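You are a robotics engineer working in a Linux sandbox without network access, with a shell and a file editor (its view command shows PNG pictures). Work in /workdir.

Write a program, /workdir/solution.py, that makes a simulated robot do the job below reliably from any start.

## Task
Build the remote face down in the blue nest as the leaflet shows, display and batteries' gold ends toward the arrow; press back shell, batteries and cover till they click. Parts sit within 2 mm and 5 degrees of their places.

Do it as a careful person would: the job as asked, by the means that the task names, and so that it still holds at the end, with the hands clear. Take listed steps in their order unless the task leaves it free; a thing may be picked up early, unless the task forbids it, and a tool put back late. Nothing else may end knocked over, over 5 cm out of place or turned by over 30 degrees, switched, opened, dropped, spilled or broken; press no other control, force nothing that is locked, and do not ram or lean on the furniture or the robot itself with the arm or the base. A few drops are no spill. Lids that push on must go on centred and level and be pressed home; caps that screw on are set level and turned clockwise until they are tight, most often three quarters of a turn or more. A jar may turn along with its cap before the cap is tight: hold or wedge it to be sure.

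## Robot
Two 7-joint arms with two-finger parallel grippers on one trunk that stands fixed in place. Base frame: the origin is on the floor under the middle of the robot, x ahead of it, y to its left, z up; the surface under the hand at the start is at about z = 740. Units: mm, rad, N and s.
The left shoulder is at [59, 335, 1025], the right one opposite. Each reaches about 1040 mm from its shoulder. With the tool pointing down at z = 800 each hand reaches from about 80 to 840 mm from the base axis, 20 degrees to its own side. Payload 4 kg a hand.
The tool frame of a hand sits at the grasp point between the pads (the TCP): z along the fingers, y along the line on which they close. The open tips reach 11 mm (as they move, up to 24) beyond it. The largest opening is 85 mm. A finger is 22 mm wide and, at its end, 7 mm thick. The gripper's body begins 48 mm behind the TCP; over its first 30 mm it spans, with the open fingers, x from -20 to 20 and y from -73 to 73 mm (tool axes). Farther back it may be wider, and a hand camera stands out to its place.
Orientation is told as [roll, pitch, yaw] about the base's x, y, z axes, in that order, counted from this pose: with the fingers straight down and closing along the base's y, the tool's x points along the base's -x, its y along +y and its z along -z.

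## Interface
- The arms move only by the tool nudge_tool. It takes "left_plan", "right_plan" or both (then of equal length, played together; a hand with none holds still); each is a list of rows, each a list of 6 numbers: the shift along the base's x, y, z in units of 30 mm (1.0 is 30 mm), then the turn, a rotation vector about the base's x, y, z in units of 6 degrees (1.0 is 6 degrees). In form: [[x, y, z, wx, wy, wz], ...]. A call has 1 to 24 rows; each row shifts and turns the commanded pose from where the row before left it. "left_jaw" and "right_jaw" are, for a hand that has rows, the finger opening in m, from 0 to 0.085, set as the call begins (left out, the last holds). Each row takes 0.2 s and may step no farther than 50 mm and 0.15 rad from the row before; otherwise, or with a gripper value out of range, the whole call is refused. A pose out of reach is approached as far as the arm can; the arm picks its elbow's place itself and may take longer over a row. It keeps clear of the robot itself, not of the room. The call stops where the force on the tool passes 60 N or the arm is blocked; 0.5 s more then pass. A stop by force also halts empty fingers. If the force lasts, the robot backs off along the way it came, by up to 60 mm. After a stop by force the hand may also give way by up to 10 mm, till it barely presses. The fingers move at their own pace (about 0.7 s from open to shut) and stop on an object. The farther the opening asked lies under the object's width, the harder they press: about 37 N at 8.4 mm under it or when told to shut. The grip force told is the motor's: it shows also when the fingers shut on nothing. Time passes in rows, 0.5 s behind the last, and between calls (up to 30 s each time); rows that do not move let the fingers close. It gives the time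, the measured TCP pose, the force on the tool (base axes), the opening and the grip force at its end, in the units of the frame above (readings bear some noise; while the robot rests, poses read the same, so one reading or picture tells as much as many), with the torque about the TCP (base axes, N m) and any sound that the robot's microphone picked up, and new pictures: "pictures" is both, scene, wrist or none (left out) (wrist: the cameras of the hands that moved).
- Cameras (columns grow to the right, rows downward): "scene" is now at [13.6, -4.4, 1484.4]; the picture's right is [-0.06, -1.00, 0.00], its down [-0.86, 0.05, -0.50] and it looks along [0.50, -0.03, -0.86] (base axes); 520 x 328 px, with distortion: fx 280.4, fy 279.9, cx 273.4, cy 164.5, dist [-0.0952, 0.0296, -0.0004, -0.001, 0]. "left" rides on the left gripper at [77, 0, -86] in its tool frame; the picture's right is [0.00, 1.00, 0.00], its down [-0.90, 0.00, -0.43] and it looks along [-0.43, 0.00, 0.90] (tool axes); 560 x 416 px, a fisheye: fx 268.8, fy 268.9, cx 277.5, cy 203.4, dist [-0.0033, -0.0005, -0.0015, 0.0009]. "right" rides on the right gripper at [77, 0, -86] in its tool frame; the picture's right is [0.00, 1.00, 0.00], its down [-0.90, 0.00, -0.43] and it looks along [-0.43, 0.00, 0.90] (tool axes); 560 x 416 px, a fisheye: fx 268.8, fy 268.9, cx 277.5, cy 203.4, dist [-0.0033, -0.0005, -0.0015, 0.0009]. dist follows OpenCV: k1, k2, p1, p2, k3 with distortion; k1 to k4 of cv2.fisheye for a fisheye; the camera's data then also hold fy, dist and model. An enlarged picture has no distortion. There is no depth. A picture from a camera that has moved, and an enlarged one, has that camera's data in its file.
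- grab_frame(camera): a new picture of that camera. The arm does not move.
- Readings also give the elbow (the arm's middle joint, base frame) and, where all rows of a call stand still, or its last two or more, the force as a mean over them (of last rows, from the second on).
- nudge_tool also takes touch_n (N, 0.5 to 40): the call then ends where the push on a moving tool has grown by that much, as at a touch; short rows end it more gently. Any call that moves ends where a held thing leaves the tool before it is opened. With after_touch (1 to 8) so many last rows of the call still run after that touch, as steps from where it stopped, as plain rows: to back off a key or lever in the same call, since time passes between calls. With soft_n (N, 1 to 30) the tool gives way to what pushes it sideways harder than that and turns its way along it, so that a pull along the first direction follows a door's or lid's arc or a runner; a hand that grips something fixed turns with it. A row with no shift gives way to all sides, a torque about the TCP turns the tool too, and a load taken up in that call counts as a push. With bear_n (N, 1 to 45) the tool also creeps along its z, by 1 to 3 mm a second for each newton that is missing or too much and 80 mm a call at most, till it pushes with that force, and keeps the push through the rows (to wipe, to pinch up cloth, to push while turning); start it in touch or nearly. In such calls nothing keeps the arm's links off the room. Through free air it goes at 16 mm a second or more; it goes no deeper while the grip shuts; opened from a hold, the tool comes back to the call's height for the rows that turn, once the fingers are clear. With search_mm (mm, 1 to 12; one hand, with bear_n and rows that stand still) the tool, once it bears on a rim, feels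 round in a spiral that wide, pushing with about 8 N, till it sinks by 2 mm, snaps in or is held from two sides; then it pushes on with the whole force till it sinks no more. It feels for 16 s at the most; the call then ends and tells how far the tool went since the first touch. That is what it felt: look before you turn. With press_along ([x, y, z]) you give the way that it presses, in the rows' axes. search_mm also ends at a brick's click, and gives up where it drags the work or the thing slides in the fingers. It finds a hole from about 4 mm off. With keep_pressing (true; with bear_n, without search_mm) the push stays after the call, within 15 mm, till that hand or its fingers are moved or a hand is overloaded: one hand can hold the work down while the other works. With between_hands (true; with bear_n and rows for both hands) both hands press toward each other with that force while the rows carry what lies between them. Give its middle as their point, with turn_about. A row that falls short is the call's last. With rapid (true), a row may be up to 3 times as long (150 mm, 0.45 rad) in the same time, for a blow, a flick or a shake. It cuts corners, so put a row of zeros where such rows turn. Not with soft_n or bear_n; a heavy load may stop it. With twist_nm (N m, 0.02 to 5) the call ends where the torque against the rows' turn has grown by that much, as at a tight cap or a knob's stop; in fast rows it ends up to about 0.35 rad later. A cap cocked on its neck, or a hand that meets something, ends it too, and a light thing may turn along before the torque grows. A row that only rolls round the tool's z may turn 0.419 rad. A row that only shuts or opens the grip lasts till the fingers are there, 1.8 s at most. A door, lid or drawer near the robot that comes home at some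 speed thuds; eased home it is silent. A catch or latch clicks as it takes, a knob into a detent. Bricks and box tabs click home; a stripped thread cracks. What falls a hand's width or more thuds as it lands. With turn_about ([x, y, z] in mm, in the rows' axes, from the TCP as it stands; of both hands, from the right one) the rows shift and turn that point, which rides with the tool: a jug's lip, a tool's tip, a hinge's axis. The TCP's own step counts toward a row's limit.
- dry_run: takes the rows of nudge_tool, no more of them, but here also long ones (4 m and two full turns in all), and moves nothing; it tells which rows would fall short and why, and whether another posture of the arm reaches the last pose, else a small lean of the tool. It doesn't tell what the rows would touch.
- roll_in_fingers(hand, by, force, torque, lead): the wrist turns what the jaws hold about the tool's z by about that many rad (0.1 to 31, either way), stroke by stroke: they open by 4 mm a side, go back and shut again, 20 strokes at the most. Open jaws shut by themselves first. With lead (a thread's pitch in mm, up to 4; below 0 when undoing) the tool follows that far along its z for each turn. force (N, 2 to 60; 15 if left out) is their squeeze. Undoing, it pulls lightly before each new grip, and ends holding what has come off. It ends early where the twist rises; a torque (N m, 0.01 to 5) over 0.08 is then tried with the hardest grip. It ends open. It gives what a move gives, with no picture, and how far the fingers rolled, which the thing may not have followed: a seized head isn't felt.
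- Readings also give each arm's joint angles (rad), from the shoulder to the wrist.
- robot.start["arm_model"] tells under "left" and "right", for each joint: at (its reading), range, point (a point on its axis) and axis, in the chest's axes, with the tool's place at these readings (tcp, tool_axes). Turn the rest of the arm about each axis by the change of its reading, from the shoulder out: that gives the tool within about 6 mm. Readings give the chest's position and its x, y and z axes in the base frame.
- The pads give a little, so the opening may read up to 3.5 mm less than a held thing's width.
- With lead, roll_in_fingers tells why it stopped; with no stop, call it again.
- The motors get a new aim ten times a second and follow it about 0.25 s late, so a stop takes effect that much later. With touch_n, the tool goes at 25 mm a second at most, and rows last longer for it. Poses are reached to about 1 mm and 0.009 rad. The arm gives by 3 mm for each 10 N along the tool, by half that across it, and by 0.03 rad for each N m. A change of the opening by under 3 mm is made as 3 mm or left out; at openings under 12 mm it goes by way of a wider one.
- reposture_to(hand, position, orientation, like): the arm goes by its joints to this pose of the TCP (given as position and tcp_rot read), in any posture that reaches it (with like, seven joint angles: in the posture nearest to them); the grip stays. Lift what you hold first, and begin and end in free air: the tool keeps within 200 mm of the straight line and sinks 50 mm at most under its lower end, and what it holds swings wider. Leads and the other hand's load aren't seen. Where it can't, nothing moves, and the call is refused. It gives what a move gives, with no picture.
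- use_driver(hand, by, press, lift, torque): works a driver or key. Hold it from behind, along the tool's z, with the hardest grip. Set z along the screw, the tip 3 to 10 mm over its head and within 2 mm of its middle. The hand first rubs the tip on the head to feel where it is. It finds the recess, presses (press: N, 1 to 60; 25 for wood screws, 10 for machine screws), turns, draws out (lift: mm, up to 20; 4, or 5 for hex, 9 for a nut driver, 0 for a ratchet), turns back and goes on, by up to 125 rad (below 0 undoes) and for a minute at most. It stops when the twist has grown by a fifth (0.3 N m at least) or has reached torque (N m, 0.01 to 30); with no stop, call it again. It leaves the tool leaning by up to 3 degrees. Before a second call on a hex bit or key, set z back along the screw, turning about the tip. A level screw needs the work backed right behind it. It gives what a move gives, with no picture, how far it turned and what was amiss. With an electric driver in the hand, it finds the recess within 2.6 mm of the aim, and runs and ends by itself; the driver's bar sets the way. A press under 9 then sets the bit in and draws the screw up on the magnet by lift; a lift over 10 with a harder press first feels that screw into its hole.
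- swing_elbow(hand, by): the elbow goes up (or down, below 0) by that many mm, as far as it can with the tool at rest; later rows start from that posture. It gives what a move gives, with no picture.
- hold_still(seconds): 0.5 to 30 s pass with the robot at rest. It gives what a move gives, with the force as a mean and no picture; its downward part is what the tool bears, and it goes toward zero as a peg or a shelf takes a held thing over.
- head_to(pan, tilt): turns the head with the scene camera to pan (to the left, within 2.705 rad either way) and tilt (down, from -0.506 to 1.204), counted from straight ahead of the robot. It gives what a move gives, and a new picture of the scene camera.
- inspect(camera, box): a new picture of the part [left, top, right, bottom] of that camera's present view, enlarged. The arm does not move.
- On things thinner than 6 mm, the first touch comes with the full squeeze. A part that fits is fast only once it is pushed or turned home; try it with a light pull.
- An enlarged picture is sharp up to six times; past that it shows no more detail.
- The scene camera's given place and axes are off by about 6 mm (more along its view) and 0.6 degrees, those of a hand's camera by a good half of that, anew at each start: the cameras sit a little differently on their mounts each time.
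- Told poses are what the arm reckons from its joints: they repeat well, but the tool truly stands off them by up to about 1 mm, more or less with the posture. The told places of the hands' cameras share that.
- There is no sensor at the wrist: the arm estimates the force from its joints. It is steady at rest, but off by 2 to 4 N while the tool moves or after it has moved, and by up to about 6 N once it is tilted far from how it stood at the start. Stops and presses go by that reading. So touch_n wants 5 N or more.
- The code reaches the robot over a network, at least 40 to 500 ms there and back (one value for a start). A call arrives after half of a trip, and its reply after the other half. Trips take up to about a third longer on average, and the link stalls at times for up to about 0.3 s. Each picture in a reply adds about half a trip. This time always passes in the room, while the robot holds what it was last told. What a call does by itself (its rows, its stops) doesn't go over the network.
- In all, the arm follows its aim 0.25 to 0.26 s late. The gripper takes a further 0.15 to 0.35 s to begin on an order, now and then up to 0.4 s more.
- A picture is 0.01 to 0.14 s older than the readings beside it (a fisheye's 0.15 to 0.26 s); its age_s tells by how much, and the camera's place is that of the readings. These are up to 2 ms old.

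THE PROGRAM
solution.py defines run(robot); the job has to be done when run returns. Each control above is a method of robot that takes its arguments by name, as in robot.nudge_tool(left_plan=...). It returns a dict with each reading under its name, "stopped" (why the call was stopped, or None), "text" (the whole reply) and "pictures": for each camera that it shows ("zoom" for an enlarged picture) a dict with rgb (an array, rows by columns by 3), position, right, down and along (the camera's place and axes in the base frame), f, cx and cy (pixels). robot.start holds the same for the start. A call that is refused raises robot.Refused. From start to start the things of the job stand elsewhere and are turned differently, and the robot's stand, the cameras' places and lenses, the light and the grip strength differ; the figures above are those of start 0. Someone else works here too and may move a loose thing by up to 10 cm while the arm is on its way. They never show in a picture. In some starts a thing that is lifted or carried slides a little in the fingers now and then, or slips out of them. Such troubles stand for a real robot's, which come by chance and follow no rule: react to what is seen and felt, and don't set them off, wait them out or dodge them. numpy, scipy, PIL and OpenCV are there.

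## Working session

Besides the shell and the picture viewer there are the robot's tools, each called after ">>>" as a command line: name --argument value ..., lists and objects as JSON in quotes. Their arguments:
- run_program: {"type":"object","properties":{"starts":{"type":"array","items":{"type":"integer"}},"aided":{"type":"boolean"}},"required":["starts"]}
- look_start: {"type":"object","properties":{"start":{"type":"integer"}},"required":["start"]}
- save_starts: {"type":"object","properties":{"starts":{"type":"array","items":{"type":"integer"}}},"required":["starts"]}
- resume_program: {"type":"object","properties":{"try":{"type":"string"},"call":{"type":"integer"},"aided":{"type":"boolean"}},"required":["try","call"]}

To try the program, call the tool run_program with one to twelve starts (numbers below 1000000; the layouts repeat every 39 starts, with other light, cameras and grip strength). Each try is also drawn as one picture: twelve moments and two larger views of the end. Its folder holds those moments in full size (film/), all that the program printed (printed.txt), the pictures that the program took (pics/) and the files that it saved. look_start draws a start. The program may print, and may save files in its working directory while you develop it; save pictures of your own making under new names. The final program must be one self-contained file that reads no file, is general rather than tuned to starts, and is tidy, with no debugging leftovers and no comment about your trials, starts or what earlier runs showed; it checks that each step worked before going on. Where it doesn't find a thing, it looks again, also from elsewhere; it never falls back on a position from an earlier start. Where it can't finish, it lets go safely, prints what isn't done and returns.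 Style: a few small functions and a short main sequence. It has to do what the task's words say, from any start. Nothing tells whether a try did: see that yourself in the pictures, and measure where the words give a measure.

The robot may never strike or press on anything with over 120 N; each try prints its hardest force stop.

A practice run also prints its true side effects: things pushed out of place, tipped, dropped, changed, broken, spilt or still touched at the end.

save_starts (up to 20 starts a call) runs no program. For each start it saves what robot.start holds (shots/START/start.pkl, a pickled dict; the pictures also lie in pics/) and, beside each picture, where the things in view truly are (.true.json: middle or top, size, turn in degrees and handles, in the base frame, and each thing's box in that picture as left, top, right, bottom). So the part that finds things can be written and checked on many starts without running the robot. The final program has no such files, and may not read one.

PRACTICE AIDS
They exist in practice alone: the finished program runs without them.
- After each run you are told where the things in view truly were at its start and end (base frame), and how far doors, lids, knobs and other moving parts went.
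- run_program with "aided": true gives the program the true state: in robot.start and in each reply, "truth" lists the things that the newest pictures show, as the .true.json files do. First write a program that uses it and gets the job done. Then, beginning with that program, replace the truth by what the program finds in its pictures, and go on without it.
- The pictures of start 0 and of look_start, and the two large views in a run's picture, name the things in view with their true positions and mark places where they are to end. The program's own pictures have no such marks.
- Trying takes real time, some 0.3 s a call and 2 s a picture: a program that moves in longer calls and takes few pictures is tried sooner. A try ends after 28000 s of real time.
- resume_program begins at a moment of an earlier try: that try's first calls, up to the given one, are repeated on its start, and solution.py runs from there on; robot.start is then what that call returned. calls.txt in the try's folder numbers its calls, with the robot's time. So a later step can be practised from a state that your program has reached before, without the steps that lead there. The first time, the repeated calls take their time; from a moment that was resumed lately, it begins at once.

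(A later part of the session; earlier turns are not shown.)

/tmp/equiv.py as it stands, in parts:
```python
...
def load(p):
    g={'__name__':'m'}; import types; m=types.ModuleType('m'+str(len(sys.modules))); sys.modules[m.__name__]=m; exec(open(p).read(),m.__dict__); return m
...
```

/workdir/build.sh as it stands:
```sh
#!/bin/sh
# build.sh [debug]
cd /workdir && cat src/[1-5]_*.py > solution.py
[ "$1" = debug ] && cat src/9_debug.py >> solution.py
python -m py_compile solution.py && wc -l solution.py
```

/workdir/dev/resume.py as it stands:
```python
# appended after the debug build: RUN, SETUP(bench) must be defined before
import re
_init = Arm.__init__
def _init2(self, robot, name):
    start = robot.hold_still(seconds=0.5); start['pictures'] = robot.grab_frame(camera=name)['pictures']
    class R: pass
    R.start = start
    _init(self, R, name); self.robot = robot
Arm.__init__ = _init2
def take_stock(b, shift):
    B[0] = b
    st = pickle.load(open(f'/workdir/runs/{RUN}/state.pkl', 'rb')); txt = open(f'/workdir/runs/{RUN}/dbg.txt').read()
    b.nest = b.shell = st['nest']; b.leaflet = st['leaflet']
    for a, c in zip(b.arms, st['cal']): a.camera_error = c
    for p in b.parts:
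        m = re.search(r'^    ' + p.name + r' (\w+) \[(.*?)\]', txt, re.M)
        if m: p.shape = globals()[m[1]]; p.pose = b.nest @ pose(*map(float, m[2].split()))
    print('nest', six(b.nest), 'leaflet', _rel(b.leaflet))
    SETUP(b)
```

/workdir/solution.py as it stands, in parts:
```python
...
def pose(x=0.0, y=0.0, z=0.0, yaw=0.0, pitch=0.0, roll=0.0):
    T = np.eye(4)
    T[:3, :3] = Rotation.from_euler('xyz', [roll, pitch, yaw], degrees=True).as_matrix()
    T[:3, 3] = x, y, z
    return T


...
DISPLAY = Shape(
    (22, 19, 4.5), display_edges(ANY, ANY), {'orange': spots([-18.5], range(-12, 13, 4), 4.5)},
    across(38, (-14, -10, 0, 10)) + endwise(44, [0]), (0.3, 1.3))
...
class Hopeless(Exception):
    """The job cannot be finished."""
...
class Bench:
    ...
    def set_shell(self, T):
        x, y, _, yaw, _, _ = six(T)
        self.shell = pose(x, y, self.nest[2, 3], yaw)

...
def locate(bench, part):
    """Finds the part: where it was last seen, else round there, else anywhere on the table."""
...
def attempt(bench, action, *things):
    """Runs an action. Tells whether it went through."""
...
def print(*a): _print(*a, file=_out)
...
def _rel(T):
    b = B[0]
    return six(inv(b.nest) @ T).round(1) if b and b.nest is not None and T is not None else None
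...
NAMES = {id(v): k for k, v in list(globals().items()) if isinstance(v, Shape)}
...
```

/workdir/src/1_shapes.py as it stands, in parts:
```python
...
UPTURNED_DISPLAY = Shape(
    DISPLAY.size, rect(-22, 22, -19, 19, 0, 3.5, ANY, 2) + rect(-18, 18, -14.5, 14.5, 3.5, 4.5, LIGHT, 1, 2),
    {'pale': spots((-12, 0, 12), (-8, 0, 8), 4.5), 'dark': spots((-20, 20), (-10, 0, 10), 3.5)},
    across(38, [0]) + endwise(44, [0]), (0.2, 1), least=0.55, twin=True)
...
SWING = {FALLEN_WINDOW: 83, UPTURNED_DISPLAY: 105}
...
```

```bash
cd /workdir && sed -n 315,335p runs/061_start156/calls.txt; grep -n "nest \[" runs/061_start156/dbg.txt | head; cut -c1-170 runs/061_start156/dbg.txt | grep -n -B3 -A25 "t110[0-9]" | head -90; sed -n 1,20p runs/060_start156/dbg.txt | cut -c1-200;  grep -A12 "^nest" runs/060_start156/dbg.txt | cut -c1-200
```

```text
315 1080.1 s nudge_tool
316 1080.2 s inspect
317 1084.3 s nudge_tool
318 1086.7 s nudge_tool
319 1086.7 s inspect
320 1088.8 s nudge_tool
321 1088.8 s inspect
322 1094.9 s nudge_tool
323 1097.5 s nudge_tool
324 1097.5 s inspect
325 1099.0 s nudge_tool
326 1101.2 s nudge_tool
327 1103.0 s nudge_tool
328 1104.2 s nudge_tool
329 1105.6 s nudge_tool
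330 1106.8 s nudge_tool
331 1110.9 s nudge_tool
332 1111.0 s inspect
333 1113.0 s nudge_tool
334 1113.1 s inspect
335 1119.1 s nudge_tool
1:nest [675.03  60.16 752.     0.14   0.     0.  ] leaflet [156.  -62.3 -10.5  -3.1   0.    0. ]
156-      => display DISPLAY [-359.5 -332.9  -11.7  160.8   -0.1    0.5] 
157-pick display ('right', array([-12.3,   0. ,  24.4,   0. , -12. ,  -0. ]), 38, np.float64(0.6))
158-      fit pick DISPLAY [51] q0.90 [-359.9 -332.9  -11.6  160.9   -0.1    0.5] d [ 0.4  0.1  0.   0.1 -0.  -0. ]
159:      mv r t1101 [-347.8 -336.1   11.9  161.1  -12.1    0.7] miss [ 0.4  0.6 -0.1] F [-0.7, 0.0, 1.0] w 44.0 0.0   
160:      mv r t1103 [-347.7 -336.    12.5  161.1  -12.1    0.6] miss  F [-0.1, 0.1, 2.1] w 38.0 19.1   
161-insert  
162:      mv r t1106 [-241.  -305.1   72.7  161.5  -12.5    1. ] miss [-273.1 -305.7   21.8] F [-0.1, -0.3, -0.5] w 33.2 0.0 stopped in row 6 (right hand): the held thing lef
163-Setback: the right arm did not get through: stopped in row 6 (right hand): the held thing left the tool; the commanded pose is now the measured one
164-locate display 
165-      fit check DISPLAY [52, 53] q0.13 [-258.2 -297.5  -11.2  155.8   -1.4   -8.1] d [ 5.8 -2.2 -5.2 -5.6 -1.4 -8.1]
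166-      fit check DISPLAY [56, 57] q0.09 [ -11.6 -259.1    0.9 -174.7  -22.7   -1.2] d [ 4.5  1.6  5.4  1.  -2.6 -4.5]
167-      fit check DISPLAY [56, 57] q0.22 [ -19.1 -268.5   -2.7  175.7   -2.3   -6.3] d [ 0.6 -0.1  0.3 -0.9 -2.2 -0.8]
168-      fit check DISPLAY [56, 57] q0.22 [ -18.5 -260.8    6.8 -173.3  -26.3   -2.4] d [ 0.2  0.2  1.2  0.3 -4.2 -0.2]
169-      fit check DISPLAY [56, 57] q0.19 [  18.2 -255.8    5.6    9.2  -23.8   -8.8] d [ 0.1  0.4  0.6  1.2 -2.3 -2.4]
170-      fit check DISPLAY [58, 59] q0.12 [ -24.7 -269.3   -4.1  174.     6.6    3.7] d [ 0.   0.2 -0.1  0.7 -2.8  0.5]
171-      fit check DISPLAY [58, 59] q0.21 [ -18.5 -272.     0.9 -175.2   -5.4   -3.6] d [ 0.1 -0.   0.3  0.  -0.6 -0.6]
172-      fit check DISPLAY [58, 59] q0.22 [  17.  -256.5    9.9    5.5  -37.1   -1.8] d [ 0.8 -0.8  3.  -2.7 -8.2  2.6]
173-      fit check DISPLAY [58, 59] q0.21 [  15.8 -256.1   -7.     6.6   19.     3.9] d [ 0.9 -0.2  0.1  0.4 -2.4  1.8]
174-  survey  
175-  survey  
176-Setback: the display was not found
177-locate display 
178-  survey  
179-  survey  
180-Setback: the display was not found
181-locate display 
182-  survey  
183-  survey  
184-Setback: the display was not found
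185-locate display 
186-  survey  
187-  survey  
take_stock  
      unfold left [ 400.  271. 1020.   10.    0.   -0.] [-0.33, 0.162, -0.572, 1.798, 0.089, 1.21, 2.707] None
      unfold right [ 400. -270. 1020.  -10.   -0.   -0.] [-0.33, 0.161, -0.579, 1.801, 0.096, 1.206, 2.697] None
  survey  
  measure_nest  
nest [675.03  60.16 752.     0.14   0.     0.  ] leaflet [156.  -62.3 -10.5  -3.1   0.    0. ] [array([ 3.62,  1.21,  1.27,  0.12, -0.13, -0.27]), array([-0.16,  0.37, -2.3 , -0.26,  0.14,  0.26])]
    front shell FRONT [  28.2  181.4    1.4 -148.1    0.5    0.1]
    display DISPLAY [ 50.2 214.    0.5  -0.7   0.4  -2.3]
    keypad KEYPAD [-209.8   27.8  -11.8  -90.    -0.2   -0.3]
    infrared window WINDOW [  -0.3 -265.5   -3.3 -177.3    0.3   -0.3]
    circuit board BOARD [-21.2 367.7  -8.3 -35.1  -2.7  -1. ]
    back shell BACK [  -2.7 -139.7   -6.9    5.3    0.4   -1.1]
    first battery BATTERY [ -48.8 -290.4    5.6   -0.1   -0.1   -0.2]
    second battery BATTERY [ -49.3 -215.3    6.1   -0.1   -0.3   -0.2]
    battery cover COVER [  25.9 -415.2  -10.2   27.     0.1    6.1]
locate front shell 
      fit check FRONT [18, 19] q0.82 [  28.8  181.7   -0.  -148.2    0.8   -0.4] d [-0.7  0.  -1.5 -0.1  0.3 -0.5]
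      => front shell FRONT [  28.8  181.7   -0.  -148.2    0.8   -0.4] 
locate display 
      fit check DISPLAY [20, 21] q0.86 [ 50.3 214.4  -0.3  -0.5   0.9  -0.4] d [ 0.1  0.4 -0.8  0.2  0.5  2. ]
nest [675.03  60.16 752.     0.14   0.     0.  ] leaflet [156.  -62.3 -10.5  -3.1   0.    0. ] [array([ 3.62,  1.21,  1.27,  0.12, -0.13, -0.27]), array([-0.16,  0.37, -2.3 , -0.26,  0.14,  0.26])]
    front shell FRONT [  28.2  181.4    1.4 -148.1    0.5    0.1]
    display DISPLAY [ 50.2 214.    0.5  -0.7   0.4  -2.3]
    keypad KEYPAD [-209.8   27.8  -11.8  -90.    -0.2   -0.3]
    infrared window WINDOW [  -0.3 -265.5   -3.3 -177.3    0.3   -0.3]
    circuit board BOARD [-21.2 367.7  -8.3 -35.1  -2.7  -1. ]
    back shell BACK [  -2.7 -139.7   -6.9    5.3    0.4   -1.1]
    first battery BATTERY [ -48.8 -290.4    5.6   -0.1   -0.1   -0.2]
    second battery BATTERY [ -49.3 -215.3    6.1   -0.1   -0.3   -0.2]
    battery cover COVER [  25.9 -415.2  -10.2   27.     0.1    6.1]
locate front shell 
      fit check FRONT [18, 19] q0.82 [  28.8  181.7   -0.  -148.2    0.8   -0.4] d [-0.7  0.  -1.5 -0.1  0.3 -0.5]
      => front shell FRONT [  28.8  181.7   -0.  -148.2    0.8   -0.4] 
```

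```bash
cd /workdir && cat src/3_arm.py
```

```text
# ---------------------------------------------------------------- the arms

CRUISE = TABLE + 84     # of the TCP: what hangs from the fingers then clears all parts
MOUNT = pose(-77, 0, 86, 90, 0, 154.5)      # the camera, in the hand's frame
READY = (400, 270, 1020, 0.17), (430, 150, 1100, 1.6), (450, 300, 1150, 3.0), (330, 330, 1100, 0.5)    # yaw in rad
BULK = np.array([*product((-20, 20), (-73, 0, 73), [48]), *product((-100, -55), (-28, 28), (68, 105)),
                 *product((-42, 42), (-42, 42), (90, 150, 310))], float)


class Setback(Exception):
    """A step did not work; it may after another look."""


class Hopeless(Exception):
    """The job cannot be finished."""


def fingertips(width, opening):
    """Points on the ends of the fingers as they shut from an opening to a width, finger by finger."""
    profile = [(-11, 14), (-11, 3), (-10, 0.8), (-8, 0), (-4, 0), (0, 0), (4, 0), (8, 0), (10, 0.8), (11, 3), (11, 14)]
    ys = np.linspace(width / 2 + 0.5, opening / 2 + 7, 4)
    return np.array([(x, side * y, z - tip(width)) for side in (1, -1) for y in ys for x, z in profile])


def sunk(points, T, boxes, margin=1.0):
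    """How far the points would have to rise to clear the boxes of a thing at T; below 0 if they are clear."""
    x, y, z = carried(inv(T), points).T[:, :, None]
    x0, x1, y0, y1, top = boxes.T
    return np.where((x > x0 - margin) & (x < x1 + margin) & (y > y0 - margin) & (y < y1 + margin), top - z, -999).max()


def cruising(T):
    return raised(T, max(0.0, CRUISE - T[2, 3]))


class Arm:
    """One arm with its camera. aim is the pose that it was last told to take; awry, that it needs a new posture."""

    def __init__(self, robot, name):
        self.robot, self.name, self.side = robot, name, 1 if name == 'left' else -1
        self.shoulder = np.array([60.0, 330.0 * self.side, 1025.0])
        self.lens, self.camera_error = robot.start['pictures'][name], np.eye(4)
        self.clicks, self.awry = 0, False
        self.read(robot.start)
        self.aim = self.pose

    def read(self, reply):
        self.pose = pose(*reply[self.name + '_position'], *np.degrees(reply[self.name + '_tcp_rot'])[::-1])
        self.opening = reply[self.name + '_grip_width']
        self.clicks += 'snap' in reply['text'] or 'click' in reply['text']
        self.awry |= reply[self.name + '_joint angles'][5] < 0
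        return reply

    def wrist(self, T):
        return carried(T, [0, 0, 309.5]) - self.shoulder

    def twist(self, T):
        """The wrist's bearing from the shoulder, and the hand's turn from there within the last joint's range."""
        x, y, _ = self.wrist(T)
        bearing = np.degrees(np.arctan2(y, x))
        return bearing, (self.side * (six(T)[3] - bearing) + 18) % 360 - 18

    def reaches(self, T):
        return all(300 < norm(self.wrist(way)) < 724 for way in (T, cruising(T))) and 10 < self.twist(T)[1] < 315

    def elbow(self, T):
        """Where the elbow will be: it swings outward when the hand leans that way or is little twisted."""
        reach = norm(self.wrist(T))
        axis = self.wrist(T) / reach
        out = np.cross([0, 0, self.side], axis) / norm(axis[:2])
        up = np.cross(axis, out) * self.side
        swing = 0.35 * np.arctan2(T[:3, 2] @ out, T[:3, 2] @ up) + np.radians(21 - 0.18 * self.twist(T)[1])
        along = (421 ** 2 - 314 ** 2 + reach ** 2) / (2 * reach)
        radius = np.sqrt(421 ** 2 - along ** 2)
        return self.shoulder + along * axis + radius * (np.cos(swing) * up + np.sin(swing) * out)

    def bend(self, T):
        """By how much the hand points lower than the forearm. The wrist cannot be led through 0."""
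        forearm = self.shoulder + self.wrist(T) - self.elbow(T)
        left = np.cross([0, 0, 1], self.wrist(T)) / norm(self.wrist(T)[:2])
        return np.degrees(np.arctan2(np.cross(T[:3, 2], forearm) @ left, -T[:3, 2] @ forearm))

    def unwound(self, T):
        bearing, turn = self.twist(T)
        return np.r_[T[:3, 3], bearing + self.side * turn, six(T)[4:]]

    def distance(self, T):
        return norm(self.unwound(T) - self.unwound(self.aim))

    def unfold(self):
        """Takes a ready posture with the elbow up, from whatever posture the arm is in."""
        self.awry = False
        for x, y, z, yaw in READY:
            with suppress(self.robot.Refused):
                self.read(self.robot.reposture_to(
                    hand=self.name, position=[x, y * self.side, z], orientation=[0, 0, yaw * self.side],
                    like=[-0.2, 0.25, -0.6, 1.8, 0.15, 1.2, 2.7 - yaw]))
                break
        self.aim = self.pose

    def rows(self, goals, step):
        rows = []
        for here, there in zip([self.aim, *goals], goals):
            start = self.unwound(here)
            way = self.unwound(there) - start
            count = int(np.ceil(max(norm(way[:3]) / step, abs(way[3:]).sum() / 7.5, 0.1)))
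            poses = [pose(*start + np.round(way * i / count, 1)) for i in range(count + 1)]
            for a, b in zip(poses, poses[1:]):
                turn = Rotation.from_matrix(b[:3, :3] @ a[:3, :3].T).as_rotvec(degrees=True)
                rows.append([*(b[:3, 3] - a[:3, 3]) / 30, *turn / 6])
        return rows

    def move(self, *goals, opening=None, step=40.0, rest=0, **settings):
        """Goes through the goals in straight lines. Gives the last reply."""
        rows = self.rows(goals, step) + [[0.0] * 6] * rest
        if opening is not None:
            settings[self.name + '_jaw'] = float(np.clip(opening, 0, 85)) / 1000
        for first in range(0, len(rows), 24):
            reply = self.read(self.robot.nudge_tool(**{self.name + '_plan': rows[first:first + 24]}, **settings))
            if reply['stopped']:
                break
        aim = goals[-1] if goals else self.aim
        off = six(inv(aim) @ self.pose)
        feeling = 'touch_n' in settings
        if reply['stopped'] or not feeling and (norm(off[:3]) > 4 or norm(off[3:]) > 2):
            self.aim = self.pose
        else:
            self.aim = aim if feeling else aim @ pose(*off / 2)
        if not feeling and (reply['stopped'] or norm(off[:3]) > 15 or norm(off[3:]) > 10):
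            self.awry |= not reply['stopped']
            raise Setback(f'the {self.name} arm did not get through: {reply["stopped"]}')
        return reply

    def look(self, target, size):
        """An enlarged picture of a patch round the target."""
        x, y, z = carried(inv(self.pose @ MOUNT), target)
        aside = max(np.hypot(x, y), 1e-6)
        radius = self.lens['f'] * np.arctan2(aside, z)
        middle = np.array([self.lens['cx'], self.lens['cy']]) + radius * np.array([x, y]) / aside
        half = np.clip(self.lens['f'] * np.arctan(size / 2 / np.hypot(aside, z)), 47, 165)
        middle = np.clip(middle, half, np.array(self.lens['rgb'].shape[1::-1]) - half)
        reply = self.robot.inspect(camera=self.name, box=[int(v) for v in (*middle - half, *middle + half)])
        return View(reply['pictures']['zoom'], self)
```

```bash
cd /workdir && cat > dev/e_flip.py <<'EOF'
RUN='061_start156'
def SETUP(b):
    st = pickle.load(open(f'/workdir/runs/{RUN}/state.pkl', 'rb'))
    for p, (n, T) in zip(b.parts, st['parts']):
        p.shape, p.pose = globals()[n], T
    f, d = b.parts[0], b.parts[1]
    f.done = True; b.set_shell(f.pose)
    d.shape = DISPLAY; d.pose = b.nest @ pose(-252, -299, -6, 161)
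    for p in b.parts: print('   ', p.name, NAMES[id(p.shape)], _rel(p.pose))
_advance = advance
COUNT = [0]
def advance(bench, part):
    COUNT[0] += 1
    if part is bench.parts[2] or bench.parts[1].done or COUNT[0] > 6: raise Hopeless('enough')
    _advance(bench, part)
_survey = survey
SURV = [0]
def survey(*a):
    SURV[0] += 1
    if SURV[0] > 2: raise Hopeless('enough surveys')
    return _survey(*a)
EOF
./build.sh debug; cat dev/resume.py dev/e_flip.py >> solution.py; python - <<'EOF'
import pickle
st=pickle.load(open('/workdir/runs/061_start156/state.pkl','rb'))
for n,T in st['parts']: print(n, None if T is None else T[:3,3].round(1))
EOF
```

```text
1655 solution.py
FRONT [674.9  60.3 751.6]
DISPLAY None
KEYPAD [465.2  87.4 740.2]
WINDOW [ 675.4 -205.3  748.7]
BOARD [652.9 427.8 743.7]
BACK [672.7 -79.5 745.1]
BATTERY [ 626.9 -230.4  757.6]
BATTERY [ 626.3 -155.3  758.1]
COVER [ 702.  -355.   741.8]
```

>>> resume_program --try "061_start156" --call 330

```text
start 156: the program ran to its end; ended at 1178 s after 39 calls; force stops 0; side effects: none; picture: runs/062_start156/film.png
truly, at the start (base frame, mm): front shell middle [703.0, 242.0, 757.0], turned 122.0 degrees; rubber keypad middle [466.0, 88.0, 743.0], turned 180.0 degrees; display middle [725.0, 275.0, 754.0], turned -90.0 degrees; circuit board middle [653.0, 429.0, 750.0], turned -125.0 degrees; infrared window middle [676.0, -205.0, 749.0], turned -86.0 degrees; back shell middle [674.0, -80.0, 753.0], turned -85.0 degrees; small battery middle [627.0, -156.0, 757.0], turned -90.0 degrees; small battery middle [627.0, -231.0, 757.0], turned -90.0 degrees; battery cover middle [702.0, -355.0, 743.0], turned 117.0 degrees
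truly, at the end (base frame, mm): front shell middle [675.0, 60.0, 756.0], turned -90.0 degrees; rubber keypad middle [466.0, 88.0, 743.0], turned 180.0 degrees; display middle [720.0, 60.0, 755.0], turned -90.0 degrees; circuit board middle [653.0, 429.0, 750.0], turned -125.0 degrees; infrared window middle [676.0, -205.0, 749.0], turned -86.0 degrees; back shell middle [674.0, -80.0, 753.0], turned -85.0 degrees; small battery middle [627.0, -156.0, 757.0], turned -90.0 degrees; small battery middle [627.0, -231.0, 757.0], turned -90.0 degrees; battery cover middle [702.0, -355.0, 743.0], turned 117.0 degrees
Not in place: keypad, infrared window, circuit board, back s
```

```bash
cd /workdir && cut -c1-190 runs/062_start156/dbg.txt | tail -70
```

```text
nest [675.03  60.16 752.     0.14   0.     0.  ] leaflet [156.  -62.3 -10.5  -3.1   0.    0. ]
    front shell FRONT [-0.1  0.1 -0.4 -0.3 -0.4  0.1]
    display DISPLAY [-252. -299.   -6.  161.    0.    0.]
    keypad KEYPAD [-209.8   27.8  -11.8  -90.    -0.2   -0.3]
    infrared window WINDOW [  -0.3 -265.5   -3.3 -177.3    0.3   -0.3]
    circuit board BOARD [-21.2 367.7  -8.3 -35.1  -2.7  -1. ]
    back shell BACK [  -2.7 -139.7   -6.9    5.3    0.4   -1.1]
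    first battery BATTERY [ -48.8 -290.4    5.6   -0.1   -0.1   -0.2]
    second battery BATTERY [ -49.3 -215.3    6.1   -0.1   -0.3   -0.2]
    battery cover COVER [  25.9 -415.2  -10.2   27.     0.1    6.1]
locate display 
      fit check DISPLAY [0, 1] q0.00 [-252. -299.   -6.  161.    0.    0.] d [ 0.  0.  0. -0.  0.  0.]
      fit check DISPLAY [4, 5] q0.97 [-129.4 -120.4  -11.4  -48.6   -1.1    0.1] d [ 1.   3.2 -1.3  0.2 -0.9 -1.6]
      => display DISPLAY [-129.4 -120.4  -11.4  -48.6   -1.1    0.1] 
pick display ('left', array([-14. ,   0. ,  23.2, 180. ,   0. ,   0. ]), 38, np.float64(0.4))
      fit pick DISPLAY [6] q0.94 [-129.1 -121.6  -11.4  -49.2   -1.     0.1] d [ 1.1 -0.5  0.  -0.6  0.   0. ]
      mv l t1152 [-138.4 -110.4   10.8  130.7    1.2   -0. ] miss [ 0.1  0.3 -0. ] F [-0.4, 0.0, -1.0] w 44.5 0.1   
      mv l t1154 [-138.1 -111.3   11.4  130.8    1.    -0.2] miss  F [-0.4, 0.3, -1.0] w 38.0 18.5   
insert  
      fit measure_grip DISPLAY [7] q0.86 [45.8 -0.8 25.8 -0.2  0.2  0.2] d [ 0.7 -0.7 -0.   0.1  0.4  0.1]
      fit measure_grip DISPLAY [7] q0.87 [45.7 -0.8 25.7 -0.3  0.3  0.4] d [ 0.7 -0.6 -0.1  0.1  0.5  0.4]
      fit drift NEST [7] q0.67 [ 0.5 -0.7  0.4 -0.2 -0.   0. ] d [ 0.5 -0.7  0.4 -0.2 -0.   0. ]
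      fit measure_grip DISPLAY [8] q0.94 [45.2 -0.7 12.  -0.2  0.5  0.2] d [-0.8  0.1  0.   0.   0.3  0.1]
      fit measure_grip DISPLAY [8] q0.94 [45.1 -0.7 12.  -0.2  0.6  0.4] d [-0.8  0.1 -0.   0.   0.4  0.3]
      fit drift NEST [8] q0.53 [-0.2 -0.4 -0.2 -0.1  0.   0. ] d [-0.2 -0.4 -0.2 -0.1  0.   0. ]
      mv l t1164 [ 32.3   0.3  27.7 179.1   0.7   0.4] miss [0.5 0.1 7.3] F [1.1, 0.0, 1.1] w 38.0 18.6 stopped in row 6 (left hand): the force on the tool changed by as much as was asked; t
      mv l t1166 [ 31.3   0.1  27.5 179.7   0.7  -0.1] miss  F [1.5, -0.5, -0.7] w 43.2 0.1   
locate display 
      fit drift NEST [9, 10] q0.98 [ 0.9 -0.2 -0.2 -0.3 -0.3  0. ] d [ 0.9 -0.2 -0.2 -0.3 -0.3  0. ]
      fit follow_shell RIM [9, 10] q1.00 [ 0.8 -0.5 -0.1 -0.3 -0.3  0. ] d [ 0.  -0.4  0.1  0.3 -0.   0. ]
      fit check DISPLAY [9, 10] q0.90 [45.9 -1.   1.   0.1 -0.7  0.5] d [ 0.7 -0.4  0.3  0.5 -0.7  0.5]
      fit drift NEST [9, 10] q0.98 [ 0.9 -0.2 -0.2 -0.3 -0.3  0. ] d [ 0.9 -0.2 -0.2 -0.3 -0.3  0. ]
      => display DISPLAY [45.  -0.6  1.   0.4 -0.5  0.5] off [-0.4 -0.3  0.3  0.4 -0.5  0.5]
Giving up: enough
Not in place: keypad, infrared window, circuit board, back shell, first battery, second battery, battery cover
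cpu 3 MB 235 pictures 11 done ['front shell', 'display']
```

View /workdir/runs/062_start156/film.png

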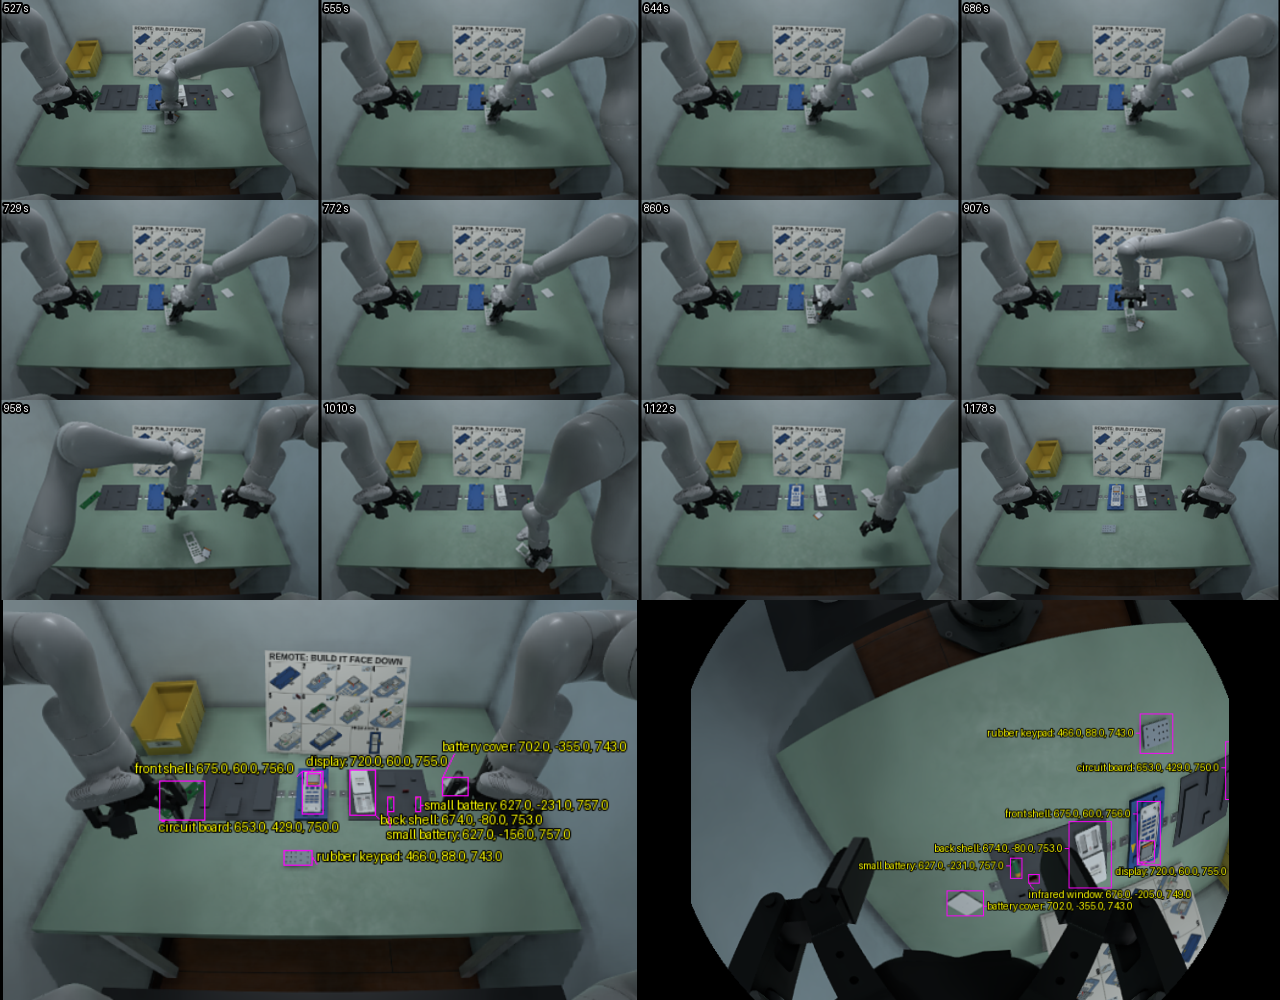

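```bash
cd /workdir && cat src/1_shapes.py
```

```text
"""Builds the remote control in the blue nest, in the order of the leaflet.

Lengths are in mm, angles in degrees, poses are 4 x 4 matrices in the base frame. A part's frame has x toward the
end that goes to the arrow, z up and its origin in the middle of its underside. A hand's frame sits at the TCP, with
z up along the gripper, y along the closing line and the camera toward -x.
"""
from collections import Counter
from contextlib import suppress
from dataclasses import dataclass, field, replace
from functools import cached_property
from itertools import product

import cv2
import numpy as np
from numpy.linalg import inv, norm
from scipy.spatial.transform import Rotation

TABLE = 740.0
GAP = 72.7              # from the middle of the nest to the middle of the gap between it and a tray
LEAFLET_SLOPE = 0.51    # it leans back by that much for each mm of its height

# ---------------------------------------------------------------- poses


def pose(x=0.0, y=0.0, z=0.0, yaw=0.0, pitch=0.0, roll=0.0):
    T = np.eye(4)
    T[:3, :3] = Rotation.from_euler('xyz', [roll, pitch, yaw], degrees=True).as_matrix()
    T[:3, 3] = x, y, z
    return T


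def six(T):
    """The arguments of pose() that give T."""
    return np.r_[T[:3, 3], Rotation.from_matrix(T[:3, :3]).as_euler('xyz', degrees=True)[::-1]]


def carried(T, points):
    return np.asarray(points, float) @ T[:3, :3].T + T[:3, 3]


def raised(T, by):
    return pose(z=by) @ T


def level(T):
    return pose(*T[:2, 3], 0, six(T)[3])


def tilt(T):
    return np.degrees(np.arccos(np.clip(T[2, 2], -1, 1)))


def tip(opening):
    """How far the fingertips reach below the TCP."""
    return 57.5 * np.cos(np.arcsin((opening - 11) / 115)) - 33.0


# ---------------------------------------------------------------- the parts, as seen from above
# An edge sample is x, y, lower z, upper z, the outward normal's x and y, and how the inside differs from the outside.
ANY, LIGHT, DARK, RED, GREEN, GOLD = range(6)
CONTRASTS = np.array([(0, 0, 0), (1, 1, 1), (-1, -1, -1), (3, -3, 0), (-3, 3, 0), (1.5, 1.5, -3)]) / 3


def line(a, b, low, high, shade, step=3.0):
    a, b = np.array(a, float), np.array(b, float)
    count = max(1, round(norm(b - a) / step))
    dx, dy = (b - a) / norm(b - a)
    return [(*(a + (b - a) * (i + 0.5) / count), low, high, dy, -dx, shade) for i in range(count)]


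def rect(x0, x1, y0, y1, low, high, shade, corner=0.7, step=3.0):
    (x0, x1), (y0, y1) = sorted((x0, x1)), sorted((y0, y1))
    cx, cy = min(corner, (x1 - x0) / 4), min(corner, (y1 - y0) / 4)
    sides = (((x0 + cx, y0), (x1 - cx, y0)), ((x1, y0 + cy), (x1, y1 - cy)),
             ((x1 - cx, y1), (x0 + cx, y1)), ((x0, y1 - cy), (x0, y0 + cy)))
    return [s for a, b in sides if norm(np.subtract(a, b)) > 1.5 for s in line(a, b, low, high, shade, step)]


def disc(x, y, radius, low, high, shade, count=8):
    turns = np.arange(count) * 2 * np.pi / count
    return [(x + radius * c, y + radius * s, low, high, c, s, shade) for c, s in zip(np.cos(turns), np.sin(turns))]


def hole(samples):
    return [(x, y, low, high, -nx, -ny, shade) for x, y, low, high, nx, ny, shade in samples]


def spots(xs, ys, z):
    return [(x, y, z) for x, y in product(xs, ys)]


def nest_edges():
    found = rect(-94.6, 94.6, -44.7, 44.7, -12, -2.7, ANY, 3, 4)
    for a, b, c in (((87.3, -8.5), (94, 0), (87.3, 8.5)), ((11.8, -43.2), (41, -37), (11.8, -30.8))):
        found += line(a, b, -2, -2, GOLD, 2) + line(b, c, -2, -2, GOLD, 2) + line(c, a, -2, -2, GOLD, 2)
    return found


def front_edges():
    found = rect(-76.55, 76.55, -25.3, 25.3, 0, 4.6, LIGHT, 6, 4)
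    keys = [(26.83, 64.15, -15.2, 15.2), (5.03, 18.11, -6.54, 6.54)]
    for side in (1, -1):
        keys += [(5.03, 18.11, 10.87 * side, 19.46 * side), (-8.3, -1.5, 1.2 * side, 16.75 * side)]
    keys += [(x - 3.2, x + 3.2, y - 5.47, y + 5.47) for x in (-18.39, -29.19, -39.99) for y in (-12.76, 0, 12.76)]
    return found + [s for key in keys for s in hole(rect(*key, 2, 2, LIGHT, 1, 4))]


def keypad_edges():
    rows = [(24.7, (-15.18, 0, 15.18)), (8.2, (-9, 9))] + [(x, (-12.78, 0, 12.78)) for x in (-5.3, -16.1, -26.9)]
    dots = [s for x, ys in rows for y in ys for s in disc(x, y, 1.93, 6, 6, DARK)]
    return dots + rect(-33.3, 33.7, -21.25, 21.25, 4, 6, ANY, 4)


def component_edges(step):
    found = rect(23.54, 35.66, -6.06, 6.06, 1.2, 2.7, ANY, 1, step) + disc(4.56, 0, 4, 1.2, 12.1, ANY, 16 // step)
    return found + [s for side in (1, -1) for s in rect(-56.7, -49.6, 9 * side, 15 * side, 1.3, 1.3, ANY, 0.7, step)]


def display_edges(frame, foil):
    return (rect(-22, 22, -19, 19, 2, 4.5, frame, 2) + rect(-13.95, 19.15, -16, 16, 4.5, 4.5, foil, 1, 2)
            + rect(-21, -15.95, -15, 15, 4.5, 4.5, RED, 0.7, 2))


def board_edges():
    holes = [s for side in (1, -1) for s in hole(disc(-62.4, 12.9 * side, 1.95, 0, 1.2, ANY))]
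    return rect(-69.5, 65.45, -21.45, 21.45, 0, 1.2, ANY, 1) + component_edges(2) + holes


def back_edges():
    found = [(x, y, 0, 16.2 if x > -10 else 10.4, *rest) for x, y, _, _, *rest in
             rect(-76.5, 76.5, -25.3, 25.3, 0, 0, LIGHT, 6, 4)]
    for side in (1, -1):
        found += hole(rect(-68.66, -23.28, 6.28 * side, 17.66 * side, 10.6, 10.6, LIGHT, 3, 4))
    found += rect(-63.45, -62.15, -4.16, 4.16, 10.6, 10.6, DARK, 0.5, 2)
    found += rect(-29.99, -28.69, -4.16, 4.16, 10.6, 10.6, DARK, 0.5, 2)
    found += rect(-33.5, -25.18, -0.65, 0.65, 10.6, 10.6, DARK, 0.5, 2)
    return found + rect(12.1, 48, -16, 16, 16.8, 16.8, ANY, 1, 4)


def window_edges(half, height, bevel):
    """Its edges are rounded, so its outline runs a little inside its corners."""
    found, face, end = [], half - 0.27, half - 1
    for side in (1, -1):
        found += line((face * side, -8 * side), (face * side, 8 * side), 0.27, height - 0.27, RED, 1.5)
        found += line((end * side, 9 * side), (-end * side, 9 * side), bevel, height - bevel, RED, half / 8)
    return found


def battery_edges():
    found = []
    for a, b, shade in ((-21, -8, GREEN), (6, 9.5, GREEN), (11.5, 18.5, GOLD)):
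        found += line((a, -5.2), (b, -5.2), 0, 0, shade, 1.2) + line((b, 5.2), (a, 5.2), 0, 0, shade, 1.2)
    for turn in np.radians(np.linspace(-50, 50, 9)):
        y, z = 5.2 * np.sin(turn), 5.2 * np.cos(turn)
        found += [(11.15, y, z, z, -1, 0, GOLD), (20.7, y, z, z, 1, 0, GOLD), (-21.2, y, z, z, -1, 0, GREEN)]
    return found


def both_sides(*boxes):
    return [box for x0, x1, y0, y1, top in boxes for box in ((x0, x1, y0, y1, top), (x0, x1, -y1, -y0, top))]


def across(width, xs, yaws=(0, 180)):
    return [(x, 0.0, yaw, width) for x, yaw in product(xs, yaws)]


def endwise(length, ys):
    return [(0, y, yaw, length) for y, yaw in product(ys, (90, -90))]


@dataclass(eq=False)
class Shape:
    """size: half length, half width, height. colours: points on it by the colour that they have.
    grips: x, y, yaw and width. hold: from the best to the highest level of the fingertips in a grip.
    boxes: its bulk, each from x to x, from y to y and up to a top.
    sway and bob: how far from level, and from the height at which it is thought to be, it is likely to lie.
    hollow: how far other things may reach into it from below. least: the score from which a sighting counts.
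    twin: it looks and fits the same after half a turn. rolls: it is a cylinder about x, with its origin on the axis."""
    size: tuple
    edges: list
    colours: dict = field(default_factory=dict)
    grips: list = ()
    hold: tuple = (0, 0)
    boxes: list = ()
    sway: float = 10.0
    bob: float = 5.0
    hollow: float = 0.0
    least: float = 0.42
    twin: bool = False
    rolls: bool = False

    def __post_init__(self):
        length, width, height = self.size
        self.edges = np.array(self.edges, float)
        self.boxes = np.array(self.boxes if len(self.boxes) else [(-length, length, -width, width, height)], float)
        self.underside = np.array(spots(*(np.linspace(-half, half, 3 + int(half / 2)) for half in (length, width)),
                                        -height if self.rolls else 0))


NEST = Shape(
    (94.6, 44.7, 4), nest_edges(),
    {'blue': spots(range(-80, 81, 20), (-30, 0, 30), -2), 'gold': [(90, 0, -2), (17, -37, -2), (24, -37, -2)]},
    boxes=both_sides((-94.6, 94.6, 0, 44.7, -2), (-73, 73, 21.6, 25.2, 0), (78, 85.6, 10.7, 19.2, 4),
                     (-85.6, -78, 10.7, 19.2, 4), (49, 66.8, 26.8, 34.4, 4), (-66.8, -49, 26.8, 34.4, 4)))
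FRONT = Shape(
    (76.55, 25.3, 4.6), front_edges(),
    {'white': spots((-70, -62, -54, 22, 70), (-17, 0, 17), 2) + spots((35, 55), (-20, 20), 2)},
    across(50.6, (0, -12, 12, -24, 24, -36, 36, -55, 55)), (0.3, 1.1),
    both_sides((-76.5, 76.5, 0, 25.3, 2), (-76.5, 76.5, 23.6, 25.3, 4.6), (-76.5, -74.8, 0, 25.3, 4.6),
               (69, 76.5, 0, 25.3, 4.6), (44, 54, 21.7, 23.6, 8.4), (-61, -51, 21.7, 23.6, 8.4),
               (-66, -60.5, 10, 16, 8.4)))
RIM = Shape(FRONT.size, rect(-76.55, 76.55, -25.3, 25.3, 0, 4.6, LIGHT, 6, 2))
DISPLAY = Shape(
    (22, 19, 4.5), display_edges(ANY, ANY), {'orange': spots([-18.5], range(-12, 13, 4), 4.5)},
    across(38, (-14, -10, 0, 10)) + endwise(44, [0]), (0.3, 1.3))
UPTURNED_DISPLAY = Shape(
    DISPLAY.size, rect(-22, 22, -19, 19, 0, 3.5, ANY, 2) + rect(-18, 18, -14.5, 14.5, 3.5, 4.5, LIGHT, 1, 2),
    {'pale': spots((-12, 0, 12), (-8, 0, 8), 4.5), 'dark': spots((-20, 20), (-10, 0, 10), 3.5)},
    across(38, [0]) + endwise(44, [0]), (0.2, 1), least=0.55, twin=True)
KEYPAD = Shape(
    (33.5, 21.25, 6), keypad_edges(), {'grey': spots((-21.5, -10.7, 1.5, 16), (-16, -6, 6, 16), 6)},
    across(42.5, (0, -10, 10, -20, 20)) + endwise(67, (0, -10, 10)), (0.7, 2.3))
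WINDOW = Shape(
    (2, 9, 11), window_edges(2, 11, 0), {'red': spots([0], range(-6, 7, 3), 11)},
    across(18, [0]), (5.5, 7.5), sway=1.5, twin=True)
FALLEN_WINDOW = Shape(
    (5.5, 9, 4), window_edges(5.5, 4, 0.8), {'red': spots((-3, 3), (-6, 0, 6), 3)},
    [(2.5, 0, 0, 18), (-2.5, 0, 180, 18)], (0.2, 0.8), sway=1.5, twin=True)
BOARD = Shape(
    (69.5, 21.45, 1.2), board_edges(), {'green': spots((-42, -28, -14, 16, 44, 58), (-16, 8, 16), 1.2)},
    across(8, [4.56], range(0, 360, 20)), (4.5, 7.5),
    [(-69.5, 69, -21.45, 21.45, 1.2), (0.5, 8.6, -4, 4, 12.1), (23.5, 35.7, -6, 6, 2.7)])
BACK = Shape(
    (76.5, 25.3, 16.8), back_edges(),
    {'white': spots((-3, 6, 55, 68), (-16, 0, 16), 16.8) + spots((-72, -55, -40, -18), [0], 10.6)},
    across(50.6, (6, -6, 18, -18, 30, -30)), (3, 6.5),
    [(-76.5, 76.5, -25.3, 25.3, 10.6), (-12.8, 76.5, -25.3, 25.3, 16.8)], hollow=4)
BATTERY = Shape(
    (22.25, 5.25, 5.25), battery_edges(), {'gold': spots((15, 19), [0], 2), 'green': spots((-16, -4, 8), [0], 2)},
    across(10.5, (0, -12, 12, -18.5, 18.5)), (-3, -1.2), sway=2, rolls=True)
COVER = Shape(
    (31.3, 25.05, 6.2), rect(-31.3, 31.3, -25.05, 25.05, 0, 5.6, LIGHT, 6, 2),
    {'white': spots((-25, -8, 8, 25), (-19, 0, 19), 6.2),
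     'other': spots((-38, 38), (-15, 0, 15), 3) + spots((-20, 0, 20), (-32, 32), 3)},
    across(50.1, (0, -10, 10, -18, 18)) + endwise(62.6, (0, -12, 12)), (0.5, 2.3), hollow=4, least=0.7, twin=True)

# How a part may lie after a fall, and by how much it is then swung to be put right.
FALLEN = {WINDOW: FALLEN_WINDOW, DISPLAY: UPTURNED_DISPLAY}
SWING = {FALLEN_WINDOW: 83, UPTURNED_DISPLAY: 105}

# In their seats these parts look different, as their outlines run close to their neighbours'.
IN_PLACE = {
    DISPLAY: replace(DISPLAY, edges=display_edges(DARK, LIGHT), bob=2, sway=3),
    WINDOW: replace(WINDOW, edges=rect(-1.9, 1.9, -8.9, 8.9, 11, 11, ANY, 1, 0.8), bob=0.3),
    BOARD: replace(BOARD, edges=component_edges(1)),
    COVER: replace(COVER, edges=rect(-31.3, 31.3, -25.05, 25.05, 5.6, 5.6, LIGHT, 6, 2),
                   colours={}, bob=1, sway=1, least=0.42)}

# What is fixed round the nest, in its frame: table, trays, screw tabs, battery cradles, rests, bin and walls.
FIXTURES = np.array(
    [*NEST.boxes, (-900, 900, -900, 900, -12)]
    + both_sides((-94.6, 94.6, 100.7, 331, -8), (-11, 11, 45, 67, -7), (-11, 11, 79, 101, -7), (-11, 11, 329, 353, -7))
    + [(-54, -42, y + side - 1.2, y + side + 1.2, 4.7) for y in (-215.7, -290.7) for side in (-6.9, 6.9)]
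    + [(-65.5, 65.5, 111, 159, 0), (-80, -20, 197, 233, 0), (33, 67, 202, 228, 0), (-55, 55, 281, 307, 0),
       (24.5, 75.5, -240, -190, 0), (44, 56, -298.5, -285.5, 0), (155, 400, 380, 560, 125)]
    + both_sides((-900, 900, 612, 900, 900)))
```

```bash
cd /workdir && cat > dev/e_flip.py <<'EOF'
RUN='061_start156'
def SETUP(b):
    st = pickle.load(open(f'/workdir/runs/{RUN}/state.pkl', 'rb'))
    for p, (n, T) in zip(b.parts, st['parts']):
        p.shape, p.pose = globals()[n], T
    f, d = b.parts[0], b.parts[1]
    f.done = True; b.set_shell(f.pose)
    d.shape = DISPLAY; d.pose = b.nest @ pose(-129, -121, -11.4, -49)
    X = replace(DISPLAY, grips=UPTURNED_DISPLAY.grips, hold=UPTURNED_DISPLAY.hold)
    NAMES[id(X)] = 'DISPLAY'; SWING[X] = 105
    for i in range(3):
        d.shape = DISPLAY
        locate(b, d)
        if d.shape is not DISPLAY: break
        d.shape = X
        attempt(b, stand_up, d); attempt(b, recover)
    print('=========== flipped on purpose')
_advance = advance
COUNT = [0]
def advance(bench, part):
    COUNT[0] += 1
    if part is bench.parts[2] or bench.parts[1].done or COUNT[0] > 7: raise Hopeless('enough')
    _advance(bench, part)
_survey = survey
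SURV = [0]
def survey(*a):
    SURV[0] += 1
    if SURV[0] > 2: raise Hopeless('enough surveys')
    return _survey(*a)
EOF
./build.sh debug; cat dev/resume.py dev/e_flip.py >> solution.py
```

```text
1655 solution.py
```

>>> resume_program --try "061_start156" --call 330

```text
start 156: the program ran to its end; ended at 1318 s after 105 calls; force stops 0; side effects: none; picture: runs/063_start156/film.png
truly, at the start (base frame, mm): front shell middle [703.0, 242.0, 757.0], turned 122.0 degrees; rubber keypad middle [466.0, 88.0, 743.0], turned 180.0 degrees; display middle [725.0, 275.0, 754.0], turned -90.0 degrees; circuit board middle [653.0, 429.0, 750.0], turned -125.0 degrees; infrared window middle [676.0, -205.0, 749.0], turned -86.0 degrees; back shell middle [674.0, -80.0, 753.0], turned -85.0 degrees; small battery middle [627.0, -156.0, 757.0], turned -90.0 degrees; small battery middle [627.0, -231.0, 757.0], turned -90.0 degrees; battery cover middle [702.0, -355.0, 743.0], turned 117.0 degrees
truly, at the end (base frame, mm): front shell middle [675.0, 60.0, 756.0], turned -90.0 degrees; rubber keypad middle [466.0, 88.0, 743.0], turned 180.0 degrees; display middle [721.0, 60.0, 755.0], turned -90.0 degrees; circuit board middle [653.0, 429.0, 750.0], turned -125.0 degrees; infrared window middle [676.0, -205.0, 749.0], turned -86.0 degrees; back shell middle [674.0, -80.0, 753.0], turned -85.0 degrees; small battery middle [627.0, -156.0, 757.0], turned -90.0 degrees; small battery middle [627.0, -231.0, 757.0], turned -90.0 degrees; battery cover middle [702.0, -355.0, 743.0], turned 117.0 degrees
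Not in place: keypad, infrared window, circuit board, back s
```

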